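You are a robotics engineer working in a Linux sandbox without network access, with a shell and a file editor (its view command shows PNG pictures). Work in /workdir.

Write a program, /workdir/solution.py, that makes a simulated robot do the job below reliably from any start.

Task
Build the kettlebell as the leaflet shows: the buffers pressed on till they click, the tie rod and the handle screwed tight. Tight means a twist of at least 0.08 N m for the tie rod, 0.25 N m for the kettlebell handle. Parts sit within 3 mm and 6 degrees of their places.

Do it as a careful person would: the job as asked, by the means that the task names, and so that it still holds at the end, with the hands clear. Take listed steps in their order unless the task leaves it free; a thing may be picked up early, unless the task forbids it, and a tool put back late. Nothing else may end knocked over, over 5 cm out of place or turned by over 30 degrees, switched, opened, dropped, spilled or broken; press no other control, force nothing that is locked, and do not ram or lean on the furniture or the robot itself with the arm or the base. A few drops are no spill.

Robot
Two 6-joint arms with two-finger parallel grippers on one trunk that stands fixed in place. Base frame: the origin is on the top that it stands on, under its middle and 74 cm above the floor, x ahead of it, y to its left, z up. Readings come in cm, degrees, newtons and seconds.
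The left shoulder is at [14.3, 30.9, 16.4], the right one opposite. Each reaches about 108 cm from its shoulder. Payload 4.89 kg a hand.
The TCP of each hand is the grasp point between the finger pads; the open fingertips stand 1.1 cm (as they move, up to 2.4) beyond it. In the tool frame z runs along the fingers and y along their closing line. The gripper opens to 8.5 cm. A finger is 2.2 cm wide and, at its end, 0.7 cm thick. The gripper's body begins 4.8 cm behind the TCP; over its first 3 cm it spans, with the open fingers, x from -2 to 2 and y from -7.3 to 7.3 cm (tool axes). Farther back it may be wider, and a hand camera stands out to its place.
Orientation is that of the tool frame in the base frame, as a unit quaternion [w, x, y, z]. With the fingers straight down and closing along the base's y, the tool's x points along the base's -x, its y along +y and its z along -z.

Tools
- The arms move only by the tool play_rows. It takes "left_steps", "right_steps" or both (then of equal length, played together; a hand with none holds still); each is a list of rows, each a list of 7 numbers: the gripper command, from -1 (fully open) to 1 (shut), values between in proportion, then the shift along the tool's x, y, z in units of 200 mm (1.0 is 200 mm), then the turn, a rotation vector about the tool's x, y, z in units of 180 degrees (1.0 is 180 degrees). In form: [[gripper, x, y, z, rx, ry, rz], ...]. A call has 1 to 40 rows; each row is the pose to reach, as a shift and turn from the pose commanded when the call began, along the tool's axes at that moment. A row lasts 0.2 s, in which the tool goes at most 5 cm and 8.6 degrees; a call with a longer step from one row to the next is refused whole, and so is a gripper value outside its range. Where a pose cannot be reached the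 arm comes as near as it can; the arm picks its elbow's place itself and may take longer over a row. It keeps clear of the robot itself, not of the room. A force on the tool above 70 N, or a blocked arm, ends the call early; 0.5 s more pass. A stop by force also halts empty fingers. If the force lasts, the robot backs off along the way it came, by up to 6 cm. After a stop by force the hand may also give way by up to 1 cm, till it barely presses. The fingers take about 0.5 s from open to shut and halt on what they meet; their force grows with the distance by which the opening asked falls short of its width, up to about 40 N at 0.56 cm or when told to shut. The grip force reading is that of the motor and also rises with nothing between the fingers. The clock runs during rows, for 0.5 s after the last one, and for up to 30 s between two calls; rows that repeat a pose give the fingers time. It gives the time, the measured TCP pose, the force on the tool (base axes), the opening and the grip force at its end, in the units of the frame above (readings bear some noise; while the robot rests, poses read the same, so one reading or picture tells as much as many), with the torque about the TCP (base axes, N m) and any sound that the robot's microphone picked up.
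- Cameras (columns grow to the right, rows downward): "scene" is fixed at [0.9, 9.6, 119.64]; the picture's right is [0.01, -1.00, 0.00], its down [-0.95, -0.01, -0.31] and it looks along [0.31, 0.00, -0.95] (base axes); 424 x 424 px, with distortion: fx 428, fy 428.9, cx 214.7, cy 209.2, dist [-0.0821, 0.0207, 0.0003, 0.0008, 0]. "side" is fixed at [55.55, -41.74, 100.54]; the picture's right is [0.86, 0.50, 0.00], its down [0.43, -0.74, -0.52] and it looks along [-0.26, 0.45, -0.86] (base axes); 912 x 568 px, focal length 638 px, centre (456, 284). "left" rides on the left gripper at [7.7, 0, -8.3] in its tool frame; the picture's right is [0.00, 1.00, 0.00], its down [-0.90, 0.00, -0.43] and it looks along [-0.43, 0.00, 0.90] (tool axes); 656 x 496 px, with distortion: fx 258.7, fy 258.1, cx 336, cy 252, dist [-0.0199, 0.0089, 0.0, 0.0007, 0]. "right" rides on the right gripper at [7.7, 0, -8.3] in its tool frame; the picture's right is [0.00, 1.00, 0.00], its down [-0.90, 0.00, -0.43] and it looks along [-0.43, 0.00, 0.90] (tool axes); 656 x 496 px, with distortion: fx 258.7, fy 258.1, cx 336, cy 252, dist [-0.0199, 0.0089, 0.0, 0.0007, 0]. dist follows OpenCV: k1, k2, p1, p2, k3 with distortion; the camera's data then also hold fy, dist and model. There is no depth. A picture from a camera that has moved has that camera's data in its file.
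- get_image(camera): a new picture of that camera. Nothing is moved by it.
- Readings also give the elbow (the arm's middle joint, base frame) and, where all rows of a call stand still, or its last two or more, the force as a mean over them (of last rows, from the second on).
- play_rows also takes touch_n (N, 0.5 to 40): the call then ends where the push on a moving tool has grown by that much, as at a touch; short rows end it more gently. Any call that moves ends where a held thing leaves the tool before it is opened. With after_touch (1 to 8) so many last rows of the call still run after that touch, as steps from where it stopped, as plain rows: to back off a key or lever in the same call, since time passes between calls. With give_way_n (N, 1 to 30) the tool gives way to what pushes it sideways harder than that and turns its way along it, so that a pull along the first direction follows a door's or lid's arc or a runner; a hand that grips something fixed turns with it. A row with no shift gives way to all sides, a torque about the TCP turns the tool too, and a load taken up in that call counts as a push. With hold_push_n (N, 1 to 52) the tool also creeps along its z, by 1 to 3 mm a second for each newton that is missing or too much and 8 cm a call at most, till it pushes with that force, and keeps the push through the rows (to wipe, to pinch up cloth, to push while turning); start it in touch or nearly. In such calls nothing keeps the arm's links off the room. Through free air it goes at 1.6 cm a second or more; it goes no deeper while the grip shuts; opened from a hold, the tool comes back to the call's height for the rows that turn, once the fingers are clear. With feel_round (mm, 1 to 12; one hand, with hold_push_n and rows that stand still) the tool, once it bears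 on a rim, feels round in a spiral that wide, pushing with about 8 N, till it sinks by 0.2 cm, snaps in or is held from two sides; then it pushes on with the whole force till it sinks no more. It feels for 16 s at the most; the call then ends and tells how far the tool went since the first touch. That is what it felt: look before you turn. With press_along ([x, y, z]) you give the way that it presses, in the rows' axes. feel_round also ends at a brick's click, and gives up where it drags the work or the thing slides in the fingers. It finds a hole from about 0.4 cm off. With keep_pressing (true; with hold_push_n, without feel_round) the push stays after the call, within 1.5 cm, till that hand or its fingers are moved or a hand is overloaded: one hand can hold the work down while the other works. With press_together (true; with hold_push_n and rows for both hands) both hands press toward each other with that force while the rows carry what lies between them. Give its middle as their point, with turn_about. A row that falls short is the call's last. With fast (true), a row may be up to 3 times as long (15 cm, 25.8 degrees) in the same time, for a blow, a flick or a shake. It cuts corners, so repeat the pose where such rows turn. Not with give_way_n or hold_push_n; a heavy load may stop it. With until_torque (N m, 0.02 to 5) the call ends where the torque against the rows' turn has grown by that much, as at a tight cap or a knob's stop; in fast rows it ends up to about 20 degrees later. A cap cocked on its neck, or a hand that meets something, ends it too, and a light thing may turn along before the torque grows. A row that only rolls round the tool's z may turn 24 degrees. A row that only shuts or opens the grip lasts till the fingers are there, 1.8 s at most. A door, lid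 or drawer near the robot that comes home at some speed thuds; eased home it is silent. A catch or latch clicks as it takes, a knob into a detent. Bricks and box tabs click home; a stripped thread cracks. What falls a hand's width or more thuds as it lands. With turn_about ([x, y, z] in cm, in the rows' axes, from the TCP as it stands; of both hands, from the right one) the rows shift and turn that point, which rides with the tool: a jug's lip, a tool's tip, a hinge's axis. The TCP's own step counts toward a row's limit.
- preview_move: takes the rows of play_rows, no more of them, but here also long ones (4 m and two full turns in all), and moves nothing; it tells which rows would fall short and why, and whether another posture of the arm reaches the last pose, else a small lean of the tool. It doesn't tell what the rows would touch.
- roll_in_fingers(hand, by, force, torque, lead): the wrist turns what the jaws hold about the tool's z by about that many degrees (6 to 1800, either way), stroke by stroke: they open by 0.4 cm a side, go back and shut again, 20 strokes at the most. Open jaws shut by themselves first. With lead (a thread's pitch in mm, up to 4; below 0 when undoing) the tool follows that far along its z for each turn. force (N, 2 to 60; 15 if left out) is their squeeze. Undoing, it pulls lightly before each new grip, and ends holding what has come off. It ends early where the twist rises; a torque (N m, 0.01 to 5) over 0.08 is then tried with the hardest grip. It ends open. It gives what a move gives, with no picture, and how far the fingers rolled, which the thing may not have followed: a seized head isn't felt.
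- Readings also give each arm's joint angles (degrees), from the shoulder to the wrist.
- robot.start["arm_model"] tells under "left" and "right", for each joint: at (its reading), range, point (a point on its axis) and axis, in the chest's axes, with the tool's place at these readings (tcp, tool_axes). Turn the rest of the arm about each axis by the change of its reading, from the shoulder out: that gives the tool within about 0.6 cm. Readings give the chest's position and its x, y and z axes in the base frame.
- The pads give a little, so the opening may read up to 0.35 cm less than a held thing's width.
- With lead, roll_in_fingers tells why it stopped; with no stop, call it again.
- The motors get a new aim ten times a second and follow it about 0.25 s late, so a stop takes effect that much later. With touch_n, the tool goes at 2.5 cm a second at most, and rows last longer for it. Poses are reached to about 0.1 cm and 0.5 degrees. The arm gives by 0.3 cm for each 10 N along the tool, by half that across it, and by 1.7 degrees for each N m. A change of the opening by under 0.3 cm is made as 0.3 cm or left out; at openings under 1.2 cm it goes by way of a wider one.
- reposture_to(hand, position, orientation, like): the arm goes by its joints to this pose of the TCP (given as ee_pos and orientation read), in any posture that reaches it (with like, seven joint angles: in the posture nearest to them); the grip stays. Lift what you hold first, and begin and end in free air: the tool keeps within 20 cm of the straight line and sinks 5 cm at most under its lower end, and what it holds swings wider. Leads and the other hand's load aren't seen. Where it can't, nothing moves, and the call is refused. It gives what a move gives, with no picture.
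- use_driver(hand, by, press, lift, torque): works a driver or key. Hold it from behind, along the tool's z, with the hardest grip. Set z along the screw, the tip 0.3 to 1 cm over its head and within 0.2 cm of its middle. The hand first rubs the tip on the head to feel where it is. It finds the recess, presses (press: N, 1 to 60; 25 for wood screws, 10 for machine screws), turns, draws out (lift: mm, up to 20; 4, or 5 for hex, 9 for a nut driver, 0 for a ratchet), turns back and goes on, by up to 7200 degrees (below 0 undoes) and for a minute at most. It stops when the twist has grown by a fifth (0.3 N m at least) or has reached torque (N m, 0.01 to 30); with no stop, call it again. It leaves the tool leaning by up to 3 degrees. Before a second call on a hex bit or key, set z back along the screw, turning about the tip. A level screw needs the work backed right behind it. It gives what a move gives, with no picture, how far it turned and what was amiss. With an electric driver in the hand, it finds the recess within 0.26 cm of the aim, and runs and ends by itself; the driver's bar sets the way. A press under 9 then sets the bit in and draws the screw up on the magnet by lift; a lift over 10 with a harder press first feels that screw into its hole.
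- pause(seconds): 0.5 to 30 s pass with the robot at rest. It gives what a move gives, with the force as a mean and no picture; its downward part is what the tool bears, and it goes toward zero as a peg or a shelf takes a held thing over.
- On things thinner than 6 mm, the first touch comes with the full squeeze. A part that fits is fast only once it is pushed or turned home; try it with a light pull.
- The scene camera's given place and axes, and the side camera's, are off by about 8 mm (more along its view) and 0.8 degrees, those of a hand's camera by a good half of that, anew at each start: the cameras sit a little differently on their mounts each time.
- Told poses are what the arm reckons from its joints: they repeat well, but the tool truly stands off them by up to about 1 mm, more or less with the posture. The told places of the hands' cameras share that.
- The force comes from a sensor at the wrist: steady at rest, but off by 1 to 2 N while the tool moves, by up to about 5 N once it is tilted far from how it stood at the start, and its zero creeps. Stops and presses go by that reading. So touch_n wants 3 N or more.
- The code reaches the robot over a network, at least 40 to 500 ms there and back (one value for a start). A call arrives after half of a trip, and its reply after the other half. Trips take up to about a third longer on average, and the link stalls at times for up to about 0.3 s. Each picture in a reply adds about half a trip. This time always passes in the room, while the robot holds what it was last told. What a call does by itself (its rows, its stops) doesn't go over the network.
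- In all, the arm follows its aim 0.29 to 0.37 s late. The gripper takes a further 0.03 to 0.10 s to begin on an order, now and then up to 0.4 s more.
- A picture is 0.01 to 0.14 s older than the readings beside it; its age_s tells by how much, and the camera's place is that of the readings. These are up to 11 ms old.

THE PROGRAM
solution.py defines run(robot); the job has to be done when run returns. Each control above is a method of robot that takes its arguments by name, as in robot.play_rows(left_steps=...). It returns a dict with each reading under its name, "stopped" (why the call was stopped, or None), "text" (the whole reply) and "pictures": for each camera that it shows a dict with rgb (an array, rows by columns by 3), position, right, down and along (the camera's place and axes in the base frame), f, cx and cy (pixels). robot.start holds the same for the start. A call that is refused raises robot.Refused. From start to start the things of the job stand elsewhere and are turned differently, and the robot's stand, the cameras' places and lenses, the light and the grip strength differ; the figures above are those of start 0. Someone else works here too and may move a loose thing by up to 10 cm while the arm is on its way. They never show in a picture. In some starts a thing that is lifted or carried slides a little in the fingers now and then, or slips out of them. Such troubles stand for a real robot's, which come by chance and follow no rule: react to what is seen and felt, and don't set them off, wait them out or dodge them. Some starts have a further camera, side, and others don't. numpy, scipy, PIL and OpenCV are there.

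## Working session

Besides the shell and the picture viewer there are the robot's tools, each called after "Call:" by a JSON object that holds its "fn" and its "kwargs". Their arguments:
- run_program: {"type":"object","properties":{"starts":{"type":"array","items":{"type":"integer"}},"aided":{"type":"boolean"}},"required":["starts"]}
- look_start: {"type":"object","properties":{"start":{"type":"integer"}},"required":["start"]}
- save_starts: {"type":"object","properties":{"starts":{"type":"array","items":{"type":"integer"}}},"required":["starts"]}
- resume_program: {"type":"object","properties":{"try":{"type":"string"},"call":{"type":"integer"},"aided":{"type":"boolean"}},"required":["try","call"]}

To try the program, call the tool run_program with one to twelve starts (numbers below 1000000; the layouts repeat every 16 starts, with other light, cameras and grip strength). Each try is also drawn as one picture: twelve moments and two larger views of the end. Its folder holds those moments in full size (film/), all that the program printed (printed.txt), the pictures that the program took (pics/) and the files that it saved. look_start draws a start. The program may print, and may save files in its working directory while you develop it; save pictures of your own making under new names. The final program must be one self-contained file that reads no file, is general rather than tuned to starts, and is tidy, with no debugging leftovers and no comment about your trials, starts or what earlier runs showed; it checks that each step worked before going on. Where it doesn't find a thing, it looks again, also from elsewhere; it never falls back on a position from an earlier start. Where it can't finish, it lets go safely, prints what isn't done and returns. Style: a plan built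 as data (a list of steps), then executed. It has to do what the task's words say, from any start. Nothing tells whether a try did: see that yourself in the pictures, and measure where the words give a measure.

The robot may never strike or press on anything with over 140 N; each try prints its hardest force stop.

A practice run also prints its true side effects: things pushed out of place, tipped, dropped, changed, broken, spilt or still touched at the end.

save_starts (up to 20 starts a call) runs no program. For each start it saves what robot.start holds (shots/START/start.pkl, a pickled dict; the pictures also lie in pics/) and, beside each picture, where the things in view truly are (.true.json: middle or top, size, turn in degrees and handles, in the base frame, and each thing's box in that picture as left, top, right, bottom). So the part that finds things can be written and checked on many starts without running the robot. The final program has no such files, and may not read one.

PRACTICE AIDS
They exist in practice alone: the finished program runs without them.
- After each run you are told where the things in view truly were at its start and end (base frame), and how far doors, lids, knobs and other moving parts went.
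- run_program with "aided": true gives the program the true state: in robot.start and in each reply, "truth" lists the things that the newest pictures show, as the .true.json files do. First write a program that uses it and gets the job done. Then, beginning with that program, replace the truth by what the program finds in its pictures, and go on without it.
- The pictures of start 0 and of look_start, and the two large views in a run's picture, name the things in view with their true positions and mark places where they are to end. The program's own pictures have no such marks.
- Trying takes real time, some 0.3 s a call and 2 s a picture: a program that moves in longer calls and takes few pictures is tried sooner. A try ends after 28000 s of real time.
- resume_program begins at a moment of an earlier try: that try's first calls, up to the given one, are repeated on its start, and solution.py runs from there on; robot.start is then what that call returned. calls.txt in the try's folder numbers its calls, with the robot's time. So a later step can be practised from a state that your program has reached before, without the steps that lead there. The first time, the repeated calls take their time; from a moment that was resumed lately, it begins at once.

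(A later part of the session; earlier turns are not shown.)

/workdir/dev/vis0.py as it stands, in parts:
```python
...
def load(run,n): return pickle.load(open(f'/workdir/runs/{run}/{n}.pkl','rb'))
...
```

View /workdir/dev/out.png

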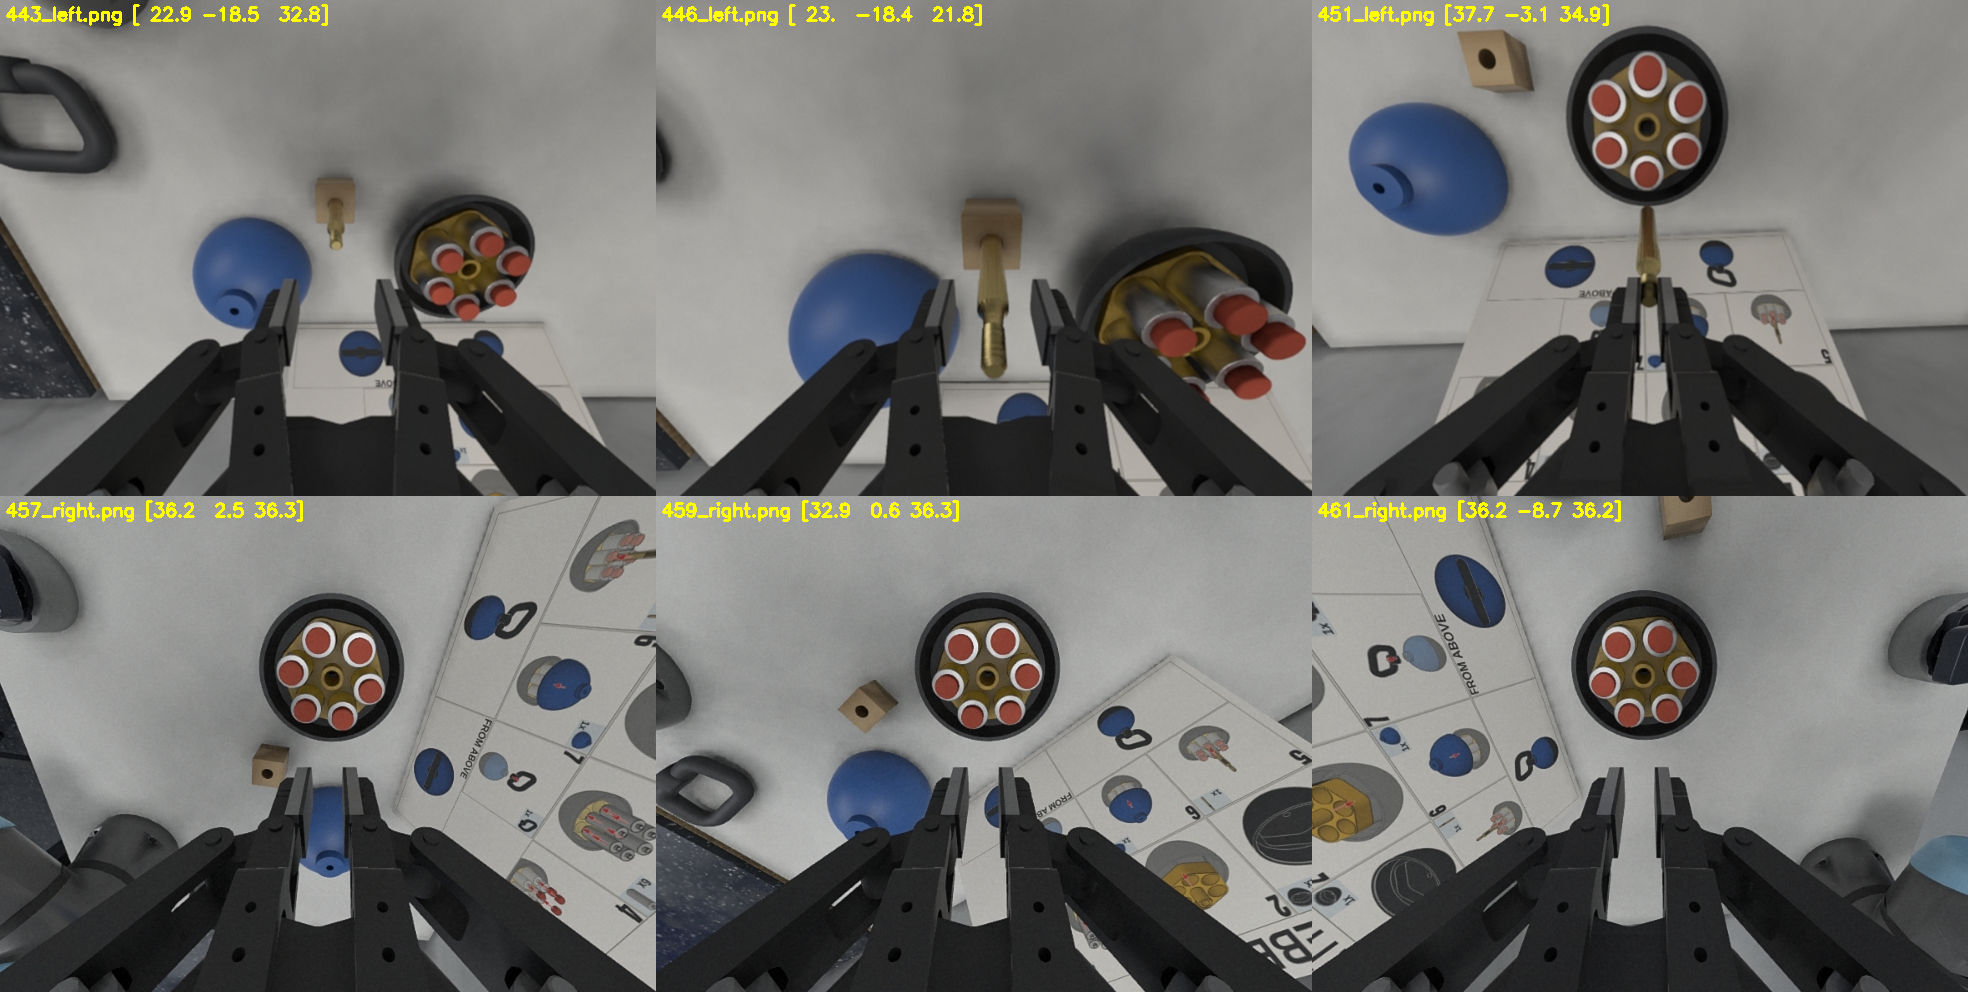

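```bash
cd /workdir && python3 - <<'E'
import cv2,glob,json,numpy as np
ims=[]
for n in (451,466,469,483,498,501,515,518,521,525,528,542,545,548,563,577):
    f=glob.glob(f'runs/032_start62/pics/{n}_*.png')[0];im=cv2.imread(f)[80:380,236:436];j=json.load(open(f[:-4]+'.json'))
    im=cv2.resize(im,None,fx=1.25,fy=1.25);cv2.putText(im,f"{n} {np.round(j['position'],1)}",(2,14),0,0.45,(0,255,255),1);ims.append(im)
cv2.imwrite('dev/out.png',np.vstack([np.hstack(ims[:8]),np.hstack(ims[8:])]))
E
cat src/p2.py
```

```text
# ---------------------------------------------------------------- the parts
# An outline maps places of an eye (..., 1, 3) to points on a part's contours,
# their tangents, and whether they face the eye; all in the part's own frame.

SEAT_RING = 4.1
SEATS = SEAT_RING * heading(np.arange(0, 360, 60))


def edge(points, tangents, face, wall, graze=0.07):
    """A sharp edge between a face and a wall; left out where the wall shows as a mere sliver."""
    def outline(eye):
        ray = unit(eye - points)
        to_face, to_wall = dot(ray, face), dot(ray, wall)
        return points + 0 * ray, tangents + 0 * ray, (to_face * to_wall < 0) | (to_wall > graze)
    return outline


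def rim(radius, z, face=1, wall=1, count=None, graze=0.07):
    """The edge of a face that looks up (1) or down (-1), at an outer (1) or inner (-1) wall."""
    out = heading(np.linspace(0, 360, count or round(14 + 7 * radius), endpoint=False))
    return edge(radius * out + z * Z, np.cross(Z, out), face * Z, wall * out, graze)


def hexagon(radius, z, face=1, wall=1):
    """The same for the rounded hexagon that runs at this distance round the six seats."""
    angles, shares = [-15, 0, 15] + [30] * 7, np.r_[0, 0, 0, np.linspace(0, 1, 7)][:, None]
    out = np.vstack([heading(np.add(angles, 60 * k)) for k in range(6)])
    spine = np.vstack([SEATS[k - 1] + shares * (SEATS[k] - SEATS[k - 1]) for k in (1, 2, 3, 4, 5, 0)])
    return edge(spine + radius * out + z * Z, np.cross(Z, out), face * Z, wall * out)


def streak(a, b, count):
    """A straight line that shows from all sides."""
    return edge(np.linspace(a, b, count), unit(np.subtract(b, a)), Z, -Z)


def bar(points, radius):
    """Both silhouettes of a round bar along these points."""
    tangents = np.tile(unit(np.gradient(points, axis=0)), (2, 1))
    sides = np.repeat([[1], [-1]], len(points), axis=0)
    points = np.tile(points, (2, 1))

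    def outline(eye):
        ray = eye - points
        ray = ray - tangents * dot(ray, tangents)[..., None]
        sine = (radius / length(ray)[..., None]).clip(max=1)
        out = sine * unit(ray) + sides * np.sqrt(1 - sine ** 2) * np.cross(tangents, unit(ray))
        return points + radius * out, tangents + 0 * ray, sine[..., 0] < 0.8
    return outline


def barrel(radius, low, high, count):
    return bar(np.linspace(low * Z, high * Z, count), radius)


def dome(radius, centre, low, high):
    """The silhouette of a ball, between two heights."""
    cosines, sines, _ = heading(np.arange(0, 360, 4)).T[..., None]

    def outline(eye):
        ray = eye - centre * Z
        sine = (radius / length(ray)[..., None]).clip(max=1)
        u = unit(np.cross(ray, X))
        v = np.cross(unit(ray), u)
        out = sine * unit(ray) + np.sqrt(1 - sine ** 2) * (cosines * u + sines * v)
        points = centre * Z + radius * out
        return points, cosines * v - sines * u, (points[..., 2] > low) & (points[..., 2] < high)
    return outline


def screened(z, clear, inner):
    """What shows of an outline past the plane at height z. The test `clear` is given the eye's
    height over that plane and the radius at which each line of sight crosses it."""
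    def outline(eye):
        points, tangents, seen = inner(eye)
        crossing = points + (eye - points) * (z - points[..., 2:]) / (eye[..., 2:] - points[..., 2:])
        return points, tangents, seen & clear(eye[..., 2] - z, length(crossing[..., :2]))
    return outline


def moved(inner, by):
    def outline(eye):
        points, tangents, seen = inner(eye - by)
        return points + by, tangents, seen
    return outline


def joined(*outlines):
    def outline(eye):
        points, tangents, seen = zip(*(part(eye) for part in outlines))
        return np.concatenate(points, -2), np.concatenate(tangents, -2), np.concatenate(seen, -1)
    return outline


def handle_loop(count):
    """The middle line of the handle's bar, a trapezium with round corners, from boss to boss."""
    slant = 12.44
    corners = (((3.53, 0, 3.74), 2.06, -90, -slant), ((3.21, 0, 6.74), 3.01, -slant, 90))
    half = np.vstack([(2.6, 0, 1.68), *(centre + radius * heading(np.linspace(a, b, 12))[:, [0, 2, 1]]
                                        for centre, radius, a, b in corners)])
    line = np.vstack([half, half[::-1] * [-1, 1, 1]])
    run = np.r_[0, np.cumsum(length(np.diff(line, axis=0)))]
    return np.transpose([np.interp(np.linspace(0, run[-1], count), run, c) for c in line.T])


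def red(r, g, b, white):
    return r > 1.6 * np.maximum(g, b) + 5


def yellow(r, g, b, white):
    return (g > 1.3 * b + 3) & (r > 0.95 * g) & (r < 1.5 * g)


def blue(r, g, b, white):
    return (b > 1.7 * r + 5) & (b > 1.3 * g)


def dark(r, g, b, white):
    return np.maximum(r, b) < 0.55 * white


def any_colour(r, g, b, white):
    return g >= 0


def grey(r, g, b, white):
    return (np.abs(r - b) < 0.25 * g) & (g > 0.25 * white)


@dataclass(eq=False)
class Kind:
    name: str
    outline: object
    tint: object          # tells the pixels that have its colour
    core: np.ndarray      # points inside it
    body: np.ndarray      # balls that cover it
    radius: float         # it stays within this of its z axis
    rests: tuple          # how it can rest, best first, each with the turn that brings it round
    telltale: object = None   # the outline that tells its two ends apart
    sheen: object = None      # lines across which its brightness changes, which show best when it lies

    @property
    def middle(self):
        return self.core.mean(axis=0)

    @property
    def flip(self):
        """The move that swaps its ends."""
        return Pose(2 * self.middle, about(0, 180))

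    def shines(self, pose):
        return self.sheen is not None and 45 < pose.lean < 135


@dataclass(eq=False)
class Thing:
    """A part; its pose is in the frame of the robot, the tool that holds it or the base it is in."""
    kind: Kind
    pose: Pose
    proof: float = 0   # how much speaks for its ends being this way round

    @property
    def middle(self):
        return self.pose @ self.kind.middle

    @property
    def balls(self):
        return placed(self.kind.body, self.pose)


def placed(balls, pose):
    return np.c_[pose @ balls[:, :3], balls[:, 3]]


def lying(pitch, z):
    return Pose(z * Z, about(0, pitch))


def girdle(radius, z, size, count):
    return np.c_[radius * heading(np.arange(count) * 360 / count) + z * Z, np.full(count, size)]


HOLE = rim(1.77, 2.8, wall=-1, count=18)
TUBE_TOP = joined(rim(1.285, 5.6), rim(0.83, 5.6, wall=-1))
WEIGHT_TOP = joined(rim(1.68, 6.85), rim(0.57, 7.42, count=12))
BUFFER_TOP = rim(1.155, 1.14, count=30, graze=1)
BOWL = joined(rim(8.18, 6.6, graze=0.35), dome(8.18, 6.6, 1, 6.6), rim(7.66, 6.6, wall=-1))
SOCKET = screened(6.6, lambda over, radius: radius < 7.5,
                  joined(hexagon(2.17, 4.4, wall=-1), rim(0.5, 2.4, wall=-1)))
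PIN = screened(6.85, lambda over, radius: (over > 0) | (radius > 1.8),
               joined(barrel(0.57, 7, 7.3, 3), rim(0.57, 7.42, count=16, graze=1)))
PIN_HOLE = screened(-2, lambda over, radius: over < 0, rim(0.62, 0, face=-1, wall=-1))
ROD_TIP = joined(barrel(0.475, 14.2, 15.7, 5), rim(0.35, 16.1, count=22))
BENCH = joined(streak((0, -118.5, 0), (-80, -118.5, 0), 30), streak((0, -118.5, 0), (0, 0, 0), 40),
               streak((0, 0, 0), (-80, 0, 0), 30), streak((-80, -118.5, 0), (-80, 0, 0), 30),
               streak((-20.6, -80.8, 0), (-20.6, -39, 0), 20))

BASE = Kind(
    "base",
    joined(BOWL, SOCKET),
    dark, girdle(5.5, 5, 0, 8)[:, :3], np.vstack([girdle(7.45, 5.85, 0.95, 40), girdle(5.6, 3.4, 2, 16)]),
    8.2, ((Pose(), 60),))
CARRIER = Kind(
    "carrier",
    joined(hexagon(2.09, 2.8), hexagon(2.05, 0, face=-1), TUBE_TOP, *(moved(HOLE, seat) for seat in SEATS)),
    yellow, girdle(1.9, 2.5, 0, 6)[:, :3],
    np.vstack([girdle(4.6, 1.5, 1.9, 12), beads(((0, 0, 1.5), (0, 0, 4.5), 1.5))]), 6.2, ((Pose(), 60),))
WEIGHT = Kind(
    "weight",
    joined(WEIGHT_TOP, barrel(1.69, 0.6, 6.4, 9), rim(1.67, 0.03, face=-1)),
    grey, np.array([2 * Z, 4.88 * Z]), beads(((0, 0, 1.5), (0, 0, 5.8), 1.85)), 1.7,
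    ((Pose(), 0), (lying(90, 1.69), 180)), PIN,
    joined(*(barrel(radius, 0.9, 6, 6) for radius in (0.3, 0.75, 1.2))))
BUFFER = Kind(
    "buffer",
    joined(BUFFER_TOP, rim(1.16, 0.05, face=-1, count=30, graze=1), barrel(1.19, 0.4, 0.8, 2)),
    red, np.array([0.59 * Z]), girdle(0.5, 0.6, 0.8, 5), 1.2,
    ((Pose(), 0), (lying(90, 1.19), 180)), PIN_HOLE)
ROD = Kind(
    "tie rod",
    joined(barrel(0.75, 2.5, 12.3, 22), rim(0.75, 1.27, face=-1, count=30), ROD_TIP),
    yellow, np.array([5.5 * Z, 8.4 * Z]), beads(((0, 0, 0.9), (0, 0, 15.4), 0.85)), 0.75,
    ((Pose(), 0), (lying(90, 0.75), 180)), ROD_TIP)
SHELL = Kind(
    "shell",
    joined(dome(8.14, 0.74, 1.0, 8.0), rim(2.167, 9.85), rim(0.54, 9.85, wall=-1)),
    blue, girdle(4.5, 5, 0, 6)[:, :3],
    np.vstack([girdle(4.3, 3.2, 3.8, 8), [[0, 0, 5, 4], [0, 0, 8, 2.6]]]), 8.2, ((Pose(), 0),))
HANDLE = Kind(
    "handle",
    joined(bar(handle_loop(56), 1.277), barrel(2.03, 0.2, 0.4, 2), rim(2.03, 0, face=-1), rim(2.03, 2.96)),
    dark, handle_loop(12), np.vstack([np.c_[handle_loop(24), np.full(24, 1.4)], [0, 0, 1.5, 2.3]]), 8.1,
    ((lying(96.4, 2.4), 360), (Pose(), 180)))


# ---------------------------------------------------------------- seeing

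def grain(image):
    """How sure an edge is near each pixel, as a vector at twice its normal's angle."""
    image = cv2.GaussianBlur(image, (0, 0), 0.7)
    gx, gy = (cv2.Sobel(image, -1, *order, scale=1 / 8) for order in ((1, 0), (0, 1)))
    xx, yy, xy = dot(gx, gx), dot(gy, gy), dot(gx, gy)
    return cv2.GaussianBlur(np.dstack([xx - yy, 2 * xy]) / (xx + yy + 4)[..., None], (0, 0), 1.3)


class View:
    """A picture of a hand camera, with the tools' poses and a coarse depth map of what hides things."""
    CELL = 4

    def __init__(self, picture, hand, tools, mounts):
        self.hand, self.tools, self.mounts = hand, tools, mounts
        self.image = cv2.GaussianBlur(picture["rgb"].astype(np.float32), (0, 0), 0.6)
        self.grain = grain(self.image)
        self.focus = np.array([picture["f"], picture.get("fy", picture["f"])])
        self.centre = np.array([picture["cx"], picture["cy"]])
        self.lens = np.array(picture.get("dist", np.zeros(5)))
        self.size = np.array(self.image.shape[1::-1])
        self.white = np.percentile(self.image[::8, ::8, 1], 85)
        cells = np.mgrid[:self.size[1] // self.CELL + 1, :self.size[0] // self.CELL + 1][::-1]
        flat = ((np.dstack(cells) + 0.5) * self.CELL - self.centre) / self.focus
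        self.rays = unit(np.dstack([flat, np.ones(flat.shape[:2])])).astype(np.float32)
        self.depth = np.full(flat.shape[:2], np.inf)

    def behind(self, balls):
        """The same view, with whatever lies behind these balls counted as hidden."""
        centres, radii = self.camera.inverse() @ balls[:, :3], balls[:, 3]
        ahead = centres[:, 2] > np.maximum(radii, 0.5 * length(centres) - radii)
        along = self.rays @ centres[ahead].T.astype(np.float32)
        hit = along > np.sqrt(dot(centres, centres)[ahead] - radii[ahead] ** 2)
        view = copy.copy(self)
        view.depth = np.minimum(self.depth, np.where(hit, along, np.inf).min(axis=-1, initial=np.inf))
        return view

    def bare(self):
        """The same view, with nothing counted as hidden."""
        view = copy.copy(self)
        view.depth = np.full_like(self.depth, np.inf)
        return view

    @property
    def camera(self):
        return self.tools[self.hand] @ self.mounts[self.hand]

    def project(self, points):
        """Pixels of points in the camera's frame, and whether they are in plain view."""
        flat = (points[..., :2] / points[..., 2:].clip(1)).clip(-3, 3)
        x, y, square = flat[..., :1], flat[..., 1:], dot(flat, flat)[..., None]
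        k1, k2, p1, p2, k3 = self.lens
        flat = flat * (1 + square * (k1 + square * (k2 + square * k3)) + 2 * p1 * y + 2 * p2 * x)
        pixels = (flat + square * [p2, p1]) * self.focus + self.centre
        inside = np.all((pixels > 4) & (pixels < self.size - 5), axis=-1) & (points[..., 2] > 1)
        return pixels, inside & (self.pick(self.depth, pixels / self.CELL - 0.5) > length(points))

    @staticmethod
    def pick(image, pixels):
        column, row = np.moveaxis(np.rint(pixels).astype(int), -1, 0)
        return image[row.clip(0, image.shape[0] - 1), column.clip(0, image.shape[1] - 1)]

    def trace(self, outline, pose, camera=None):
        """Pixels, normals and visibility of an outline; the pose may have many places."""
        camera = camera or self.camera
        eye = ((camera.p - pose.p) @ pose.R)[..., None, :]
        points, tangents, seen = outline(eye)
        R = pose.R.T @ camera.R
        points, tangents = (points - eye) @ R, tangents @ R
        pixels, clear = self.project(points)
        along = tangents[..., :2] * points[..., 2:] - points[..., :2] * tangents[..., 2:]
        return pixels, unit(along)[..., ::-1] * [1, -1], seen & clear

    def tinted(self, tint):
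        return tint(*np.moveaxis(self.image, -1, 0), self.white)

    def shows(self, tint, point):
        """Whether the picture has this colour at a point."""
        return tint(*self.pick(self.image, self.project(self.camera.inverse() @ point)[0]), self.white)

    def edges(self, pixels, normals, span):
        """Offsets along the normals to the best edges within a span, and whether there is one."""
        offsets = np.arange(-span - 1.5, span + 1.6, 0.25)
        line = pixels[:, None] + offsets[:, None] * normals[:, None]
        side = normals[:, None, ::-1] * [1, -1]
        profile = sum(cv2.remap(self.image, (line + k * side).astype(np.float32), None, cv2.INTER_LINEAR,
                                borderMode=cv2.BORDER_REPLICATE) for k in (-1, 0, 1)) / 3
        slope = 4 * length(ndimage.gaussian_filter1d(profile, 2, axis=1, order=1))
        before, here, after = slope[:, 5:-7], slope[:, 6:-6], slope[:, 7:-5]
        merit = here * ((here > before) & (here >= after)) / (1 + (1.5 * offsets[6:-6] / span) ** 2)
        best = np.arange(len(pixels)), merit.argmax(axis=1)
        shift = (after - before)[best] / np.maximum((2 * here - before - after)[best], 1e-6) / 8
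        return offsets[6:-6][best[1]] + shift.clip(-0.2, 0.2), (merit[best] > 0) & (here[best] > 2)


def nudged(pose, x):
    """A pose shifted by x[:3] and turned by x[3:], about its own origin."""
    return Pose(pose.p + x[:3], turn(x[3:6]) @ pose.R)


def adjust(views, trace, spread, spans):
    """Finds the numbers x, each 0 give or take its spread, for which trace(view, x) lies on
    the pictures' edges. Also gives, for each view, the points seen and those on an edge."""
    spread = np.array(spread, float)
    x, steps = np.zeros(len(spread)), np.diag(spread)[spread > 0]
    for span in spans:
        misses, slopes, counts = [np.zeros(0)], [steps[:0, spread > 0]], []
        for view in views:
            pixels, normals, seen = trace(view, x)
            offsets, found = view.edges(pixels, normals, span)
            use = seen & found
            misses.append(offsets[use])
            slopes.append(np.transpose([1e3 * dot(trace(view, x + step / 1e3)[0] - pixels, normals)[use]
                                        for step in steps]))
            counts.append((seen.sum(), (use & (np.abs(offsets) < 0.8)).sum()))
        miss, slope = np.concatenate(misses), np.vstack(slopes)
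        scaled, move = x[spread > 0] / spread[spread > 0], np.zeros(len(steps))
        for _ in range(10):
            weighted = slope.T / (0.3 + (span / 5) ** 2) / (1 + ((miss - slope @ move) * 5 / span) ** 2)
            move = np.linalg.solve(weighted @ slope + np.eye(len(steps)), weighted @ miss - scaled)
        x = x + move @ steps
    return x, np.reshape(counts, (-1, 2))


def support(counts):
    """The share of an outline's points that lie on edges; few points count for less."""
    seen, matched = counts.sum(axis=0)
    return matched / (seen + 8)


def fit(views, outline, pose, spread, spans=(5, 3, 2, 1.5)):
    """The pose near a guess that puts an outline on the pictures' edges, and its support."""
    x, counts = adjust(views, lambda view, x: view.trace(outline, nudged(pose, x)), spread, spans)
    return nudged(pose, x), support(counts)


def ends_swapped(views, thing):
    """Adds up what pictures show of a part's telltale, and swaps its ends if that speaks against them."""
    def evidence(pose):
        _, counts = adjust(views, lambda view, x: view.trace(thing.kind.telltale, nudged(pose, x)),
                           (0.05, 0.05, 0, 0, 0, 0), (2, 1.5))
        return counts[:, 1].sum() - 0.6 * counts[:, 0].sum()

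    if thing.kind.telltale is None or (thing.pose.lean < 10 and thing.kind is not BUFFER):
        return False
    swapped = thing.pose @ thing.kind.flip
    thing.proof += evidence(thing.pose) - evidence(swapped)
    if thing.proof >= -1:
        return False
    thing.pose, thing.proof = swapped, -thing.proof
    return True


def top_is_smooth(view, pose):
    """Whether a weight that seems upright shows no pin, in a picture from close above."""
    area = np.vstack([radius * heading(np.arange(0, 360, 20)) + 7.2 * Z for radius in (0.3, 0.55, 0.8)])
    pixels, _ = view.project(view.camera.inverse() @ (pose @ area))
    return length(view.pick(view.grain, pixels)).mean() < 0.2


def likeness(views, outline, middle, places, R):
    """How well an outline, at each of many places, runs along edges."""
    total, count = np.zeros((2, len(places)))
    for view in views:
        shown = np.flatnonzero(view.project(view.camera.inverse() @ (places + R @ middle))[1])
        for some in np.array_split(shown, len(shown) // 2000 + 1):
            pixels, normals, seen = view.trace(outline, Pose(places[some], R))
            nx, ny = np.moveaxis(normals, -1, 0)
            cosine, sine = np.moveaxis(view.pick(view.grain, pixels), -1, 0)
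            total[some] += dot(cosine * (nx * nx - ny * ny) + sine * 2 * nx * ny, seen)
            count[some] += seen.sum(axis=-1)
    return total / (count + 20)


def table_grid(low, high, cell):
    return np.dstack(np.meshgrid(*map(np.arange, low, high, (cell, cell)), 0, indexing="ij"))


def settle(views, kind, guess, spread, thorough):
    """The best pose near a guess, and how sure that is; if thorough, from many starts round it."""
    starts = [0 * Z, *(0.7 * heading(np.arange(0, 360, 60))), *(1.3 * heading(np.arange(30, 390, 30)))]
    best = guess, 0
    for start in starts if thorough else starts[:1]:
        pose, sure = fit(views, kind.outline, guess.shifted(start), spread)
        if kind.shines(pose):
            sheen = likeness(views, kind.sheen, kind.middle, pose.p[None], pose.R)[0]
            sure *= np.clip(2.2 * sheen, 0.7 if len(views) == 1 else 0, 1)   # one picture may miss it
        if sure > best[1] + 0.04:
            best = pose, sure
        if sure > (0.65 if kind.shines(pose) else 0.45) or best[1] < 0.12:
            break
    return best


def guesses(views, kind, rest, period, low, high):
    """Rough poses in which a kind may rest between two corners, each after its score.
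    Its colour narrows down the places and turns; among these its outline decides."""
    cell, margin = 0.5, 20
    grid = table_grid(np.subtract(low, margin * cell), np.add(high, margin * cell), cell)
    grid = grid + (rest @ kind.middle) * Z
    hits, looks = np.zeros((2, *grid.shape[:2]))
    for view in views:
        pixels, seen = view.project(view.camera.inverse() @ grid)
        hits += seen & view.pick(view.tinted(kind.tint), pixels)
        looks += seen
    hull = hits / (looks + 0.1)
    if kind.tint is dark:
        hull += 0.25 - ndimage.uniform_filter(hull, 61).clip(0.25)
    outline = joined(kind.outline, kind.sheen) if kind.shines(rest) else kind.outline
    places = grid[margin:-margin, margin:-margin]
    best, turns = np.zeros((2, *places.shape[:2]))
    for yaw in np.arange(0, max(period, 1), 7.5 if kind.radius > 2 or kind is ROD else 15):
        R = about(2, yaw) @ rest.R
        cells = np.rint((kind.core - kind.middle) @ R[:2].T / cell).astype(int) + margin
        gate = np.mean([hull[i:i + len(best), j:j + best.shape[1]] for i, j in cells], axis=0) > 0.7
        score = np.zeros(best.shape)
        score[gate] = likeness(views, outline, kind.middle, places[gate] - R @ kind.middle, R)
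        turns[score > best], best = yaw, np.maximum(best, score)
    for peak in map(tuple, np.argwhere((best > 0.08) & (best == ndimage.maximum_filter(best, 7)))):
        R = about(2, turns[peak]) @ rest.R
        yield best[peak], Pose(places[peak] - R @ kind.middle, R)


def leading(scored, count):
    return [pose for _, pose in sorted(scored, key=lambda each: -each[0])[:count]]


def search(views, kind, low, high, tries, rests=slice(None)):
    """Poses of a kind on the table, in some or all of its rests, each with how sure it is."""
    return [settle(views, kind, guess, (1, 1, 0, 0, 0, 8 * bool(period)), kind.shines(guess))
            for rest, period in kind.rests[rests]
            for guess in leading(guesses(views, kind, rest, period, low, high), tries)]


def search_aloft(views, kind, low, high, pitches, possible):
    """The same for a part that has fallen on other things, and so may be at any height and pitch."""
    kind, found = replace(kind, tint=any_colour) if kind is WEIGHT else kind, []
    for pitch in pitches:
        R, period = about(0, pitch), 360 if pitch % 90 else 180 if pitch else kind.rests[0][1]
        rests = [Pose(z * Z - R @ kind.middle, R) for z in np.arange(2, 12, 1.2 if pitch else 0.6)]
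        scored = [each for rest in rests for each in guesses(views, kind, rest, period, low, high)]
        starts = []
        for guess in leading(scored, None):
            if possible(Thing(kind, guess)) and all(guess.gap(start)[0] > 1.5 for start in starts):
                starts.append(guess)
        found += [settle(views, kind, guess, (1, 1, 1, 10, 10, 8 * bool(period)), bool(pitch))
                  for guess in starts[:4]]
    return found


def bench_corner(views):
    places = table_grid((56, 46), (82, 80), 0.5).reshape(-1, 3)
    score = likeness(views, BENCH, np.array([-40, -60, 0]), places, np.eye(3))
    return places[score.argmax(), :2] if score.max() > 0.25 else None


def calibrated(views, mount, outline, pose):
    """The mount of a camera, and the pose of an upright thing that it saw from many sides."""
    def trace(view, x):
        camera = view.tools[view.hand] @ nudged(mount, x[6:])
        return view.trace(outline, nudged(pose, x), camera=camera)

    spread = (1, 1, 0, 0, 0, 5, 0.5, 0.5, 0.5, 0.6, 0.6, 0.6)
    x, counts = adjust(views, trace, spread, (12, 8, 6, 4, 3, 2, 1.5, 1.5))
    return nudged(mount, x[6:]), nudged(pose, x), counts
```

View /workdir/dev/out.png

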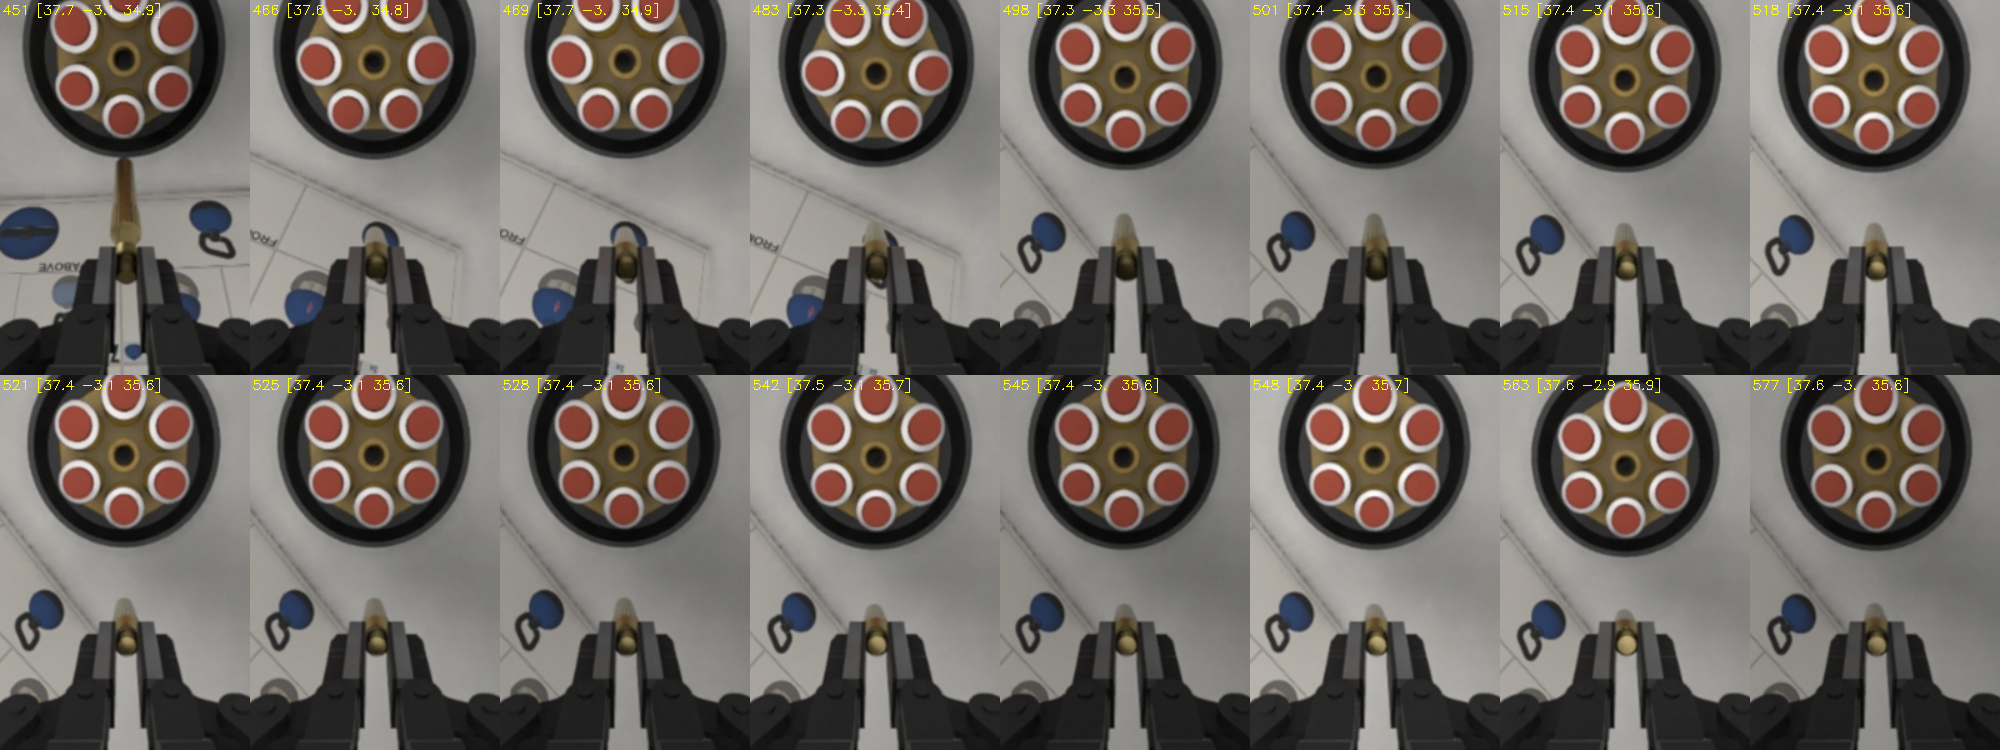

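```bash
cd /workdir && for s in 69 64 61; do echo == $s; python3 - <<E
import glob,json,numpy as np
out=[]
for f in sorted(glob.glob('runs/032_start$s/pics/*.json'))[-26:]:
    j=json.load(open(f));out.append(f.split('/')[-1][:5]+str(np.round(j['position'],1)))
print(' '.join(out))
E
done; ls runs/032_start69/film
```

```text
== 69
359_l[30.9  5.3 21.6] 378_l[29.   2.7 22. ] 381_l[29.   2.7 11. ] 387_l[ 39.1 -10.   25.8] 390_l[ 39.1 -10.   21.6] 409_r[ 7.6 11.9 24.9] 412_r[ 4.5  6.4 14. ] 425_r[18.6 12.  21.9] 428_r[18.6 11.8 11. ] 433_r[30.  -9.8 25.9] 436_r[30.1 -9.8 21.7] 454_r[ 23.1 -15.7  32.7] 457_r[ 23.1 -15.7  21.8] 462_r[35.3 -2.7 34.9] 465_r[27.2 -2.1 30.5] 485_r[ 33.8 -25.1  30.1] 488_r[ 33.8 -25.1  19.2] 495_r[36.1 -2.6 38.9] 498_r[27.1 -2.1 29.2] 507_r[ 32.9 -38.2  22.6] 510_r[ 33.6 -37.3  11.5] 519_r[ 45.8 -35.6  21.6] 520_l[45.5 -9.6 34.4] 530_l[28.5  2.1 38.7] 533_r[19.1 -7.3 40.2] 535_r[ 32.3 -15.8  42.4]
== 64
464_l[ 9.9  1.7 12.9] 477_l[40.   5.5 22. ] 480_l[39.9  5.5 11. ] 485_l[37.3 11.7 25.7] 488_l[37.3 11.8 21.7] 507_l[37.8 -1.4 32.7] 510_l[37.8 -1.4 21.7] 516_l[35.7 -1.4 36.4] 519_r[24.7 -3.5 36.2] 523_l[35.6 -5.4 36.3] 527_l[37.8 -5.5 32.7] 530_l[37.9 -5.4 21.7] 535_l[28.5  9.9 34.8] 538_l[36.4 11.5 30.4] 543_l[36.2 11.6 30.2] 565_r[ 28.6 -18.4  30.2] 568_r[ 28.6 -18.5  19.3] 573_r[30.1  9.4 39. ] 576_r[21.7 12.2 29.3] 585_l[ 21.1 -25.3  22.3] 588_l[ 21.7 -24.3  11.4] 597_l[ 41.8 -21.5  21.6] 598_r[ 54.7 -44.   34.3] 610_r[36.4 11.7 38.6] 614_l[28.2 26.4 40.2] 616_l[13.1 14.9 40.1]
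== 61
399_l[24.   8.6 25.8] 402_l[24.   8.6 21.7] 423_r[37.6 -2.1 21.9] 426_r[37.5 -2.1 10.9] 433_r[23.2 -0.3 25.8] 436_r[23.6 -0.3 22.1] 452_r[  4.6 -17.3  23.8] 456_r[  1.8 -18.8  12.9] 468_r[ 22.1 -15.3  21.9] 471_r[ 22.1 -15.4  11. ] 477_r[38.5  8.  25.8] 480_r[38.6  8.  21.6] 496_r[35.8 -8.  32.6] 499_r[35.9 -8.1 21.7] 504_r[30.8  3.2 34.8] 508_r[34.8 10.2 30.5] 529_r[ 48.2 -21.1  30.3] 532_r[ 48.  -21.2  19.2] 539_r[31.   2.2 39. ] 542_r[31.  11.1 29.3] 552_l[ 19.9 -36.9  24.4] 555_l[ 16.7 -36.2  13.3] 563_l[ 39.  -21.5  23. ] 564_r[ 54.8 -43.8  34.4] 575_r[26.3 -2.6 38.7] 579_l[31.6 23.  37.1]
00_0s.png
01_42s.png
02_80s.png
03_133s.png
04_189s.png
05_262s.png
06_361s.png
07_544s.png
08_756s.png
09_928s.png
10_1086s.png
11_1239s.png
```

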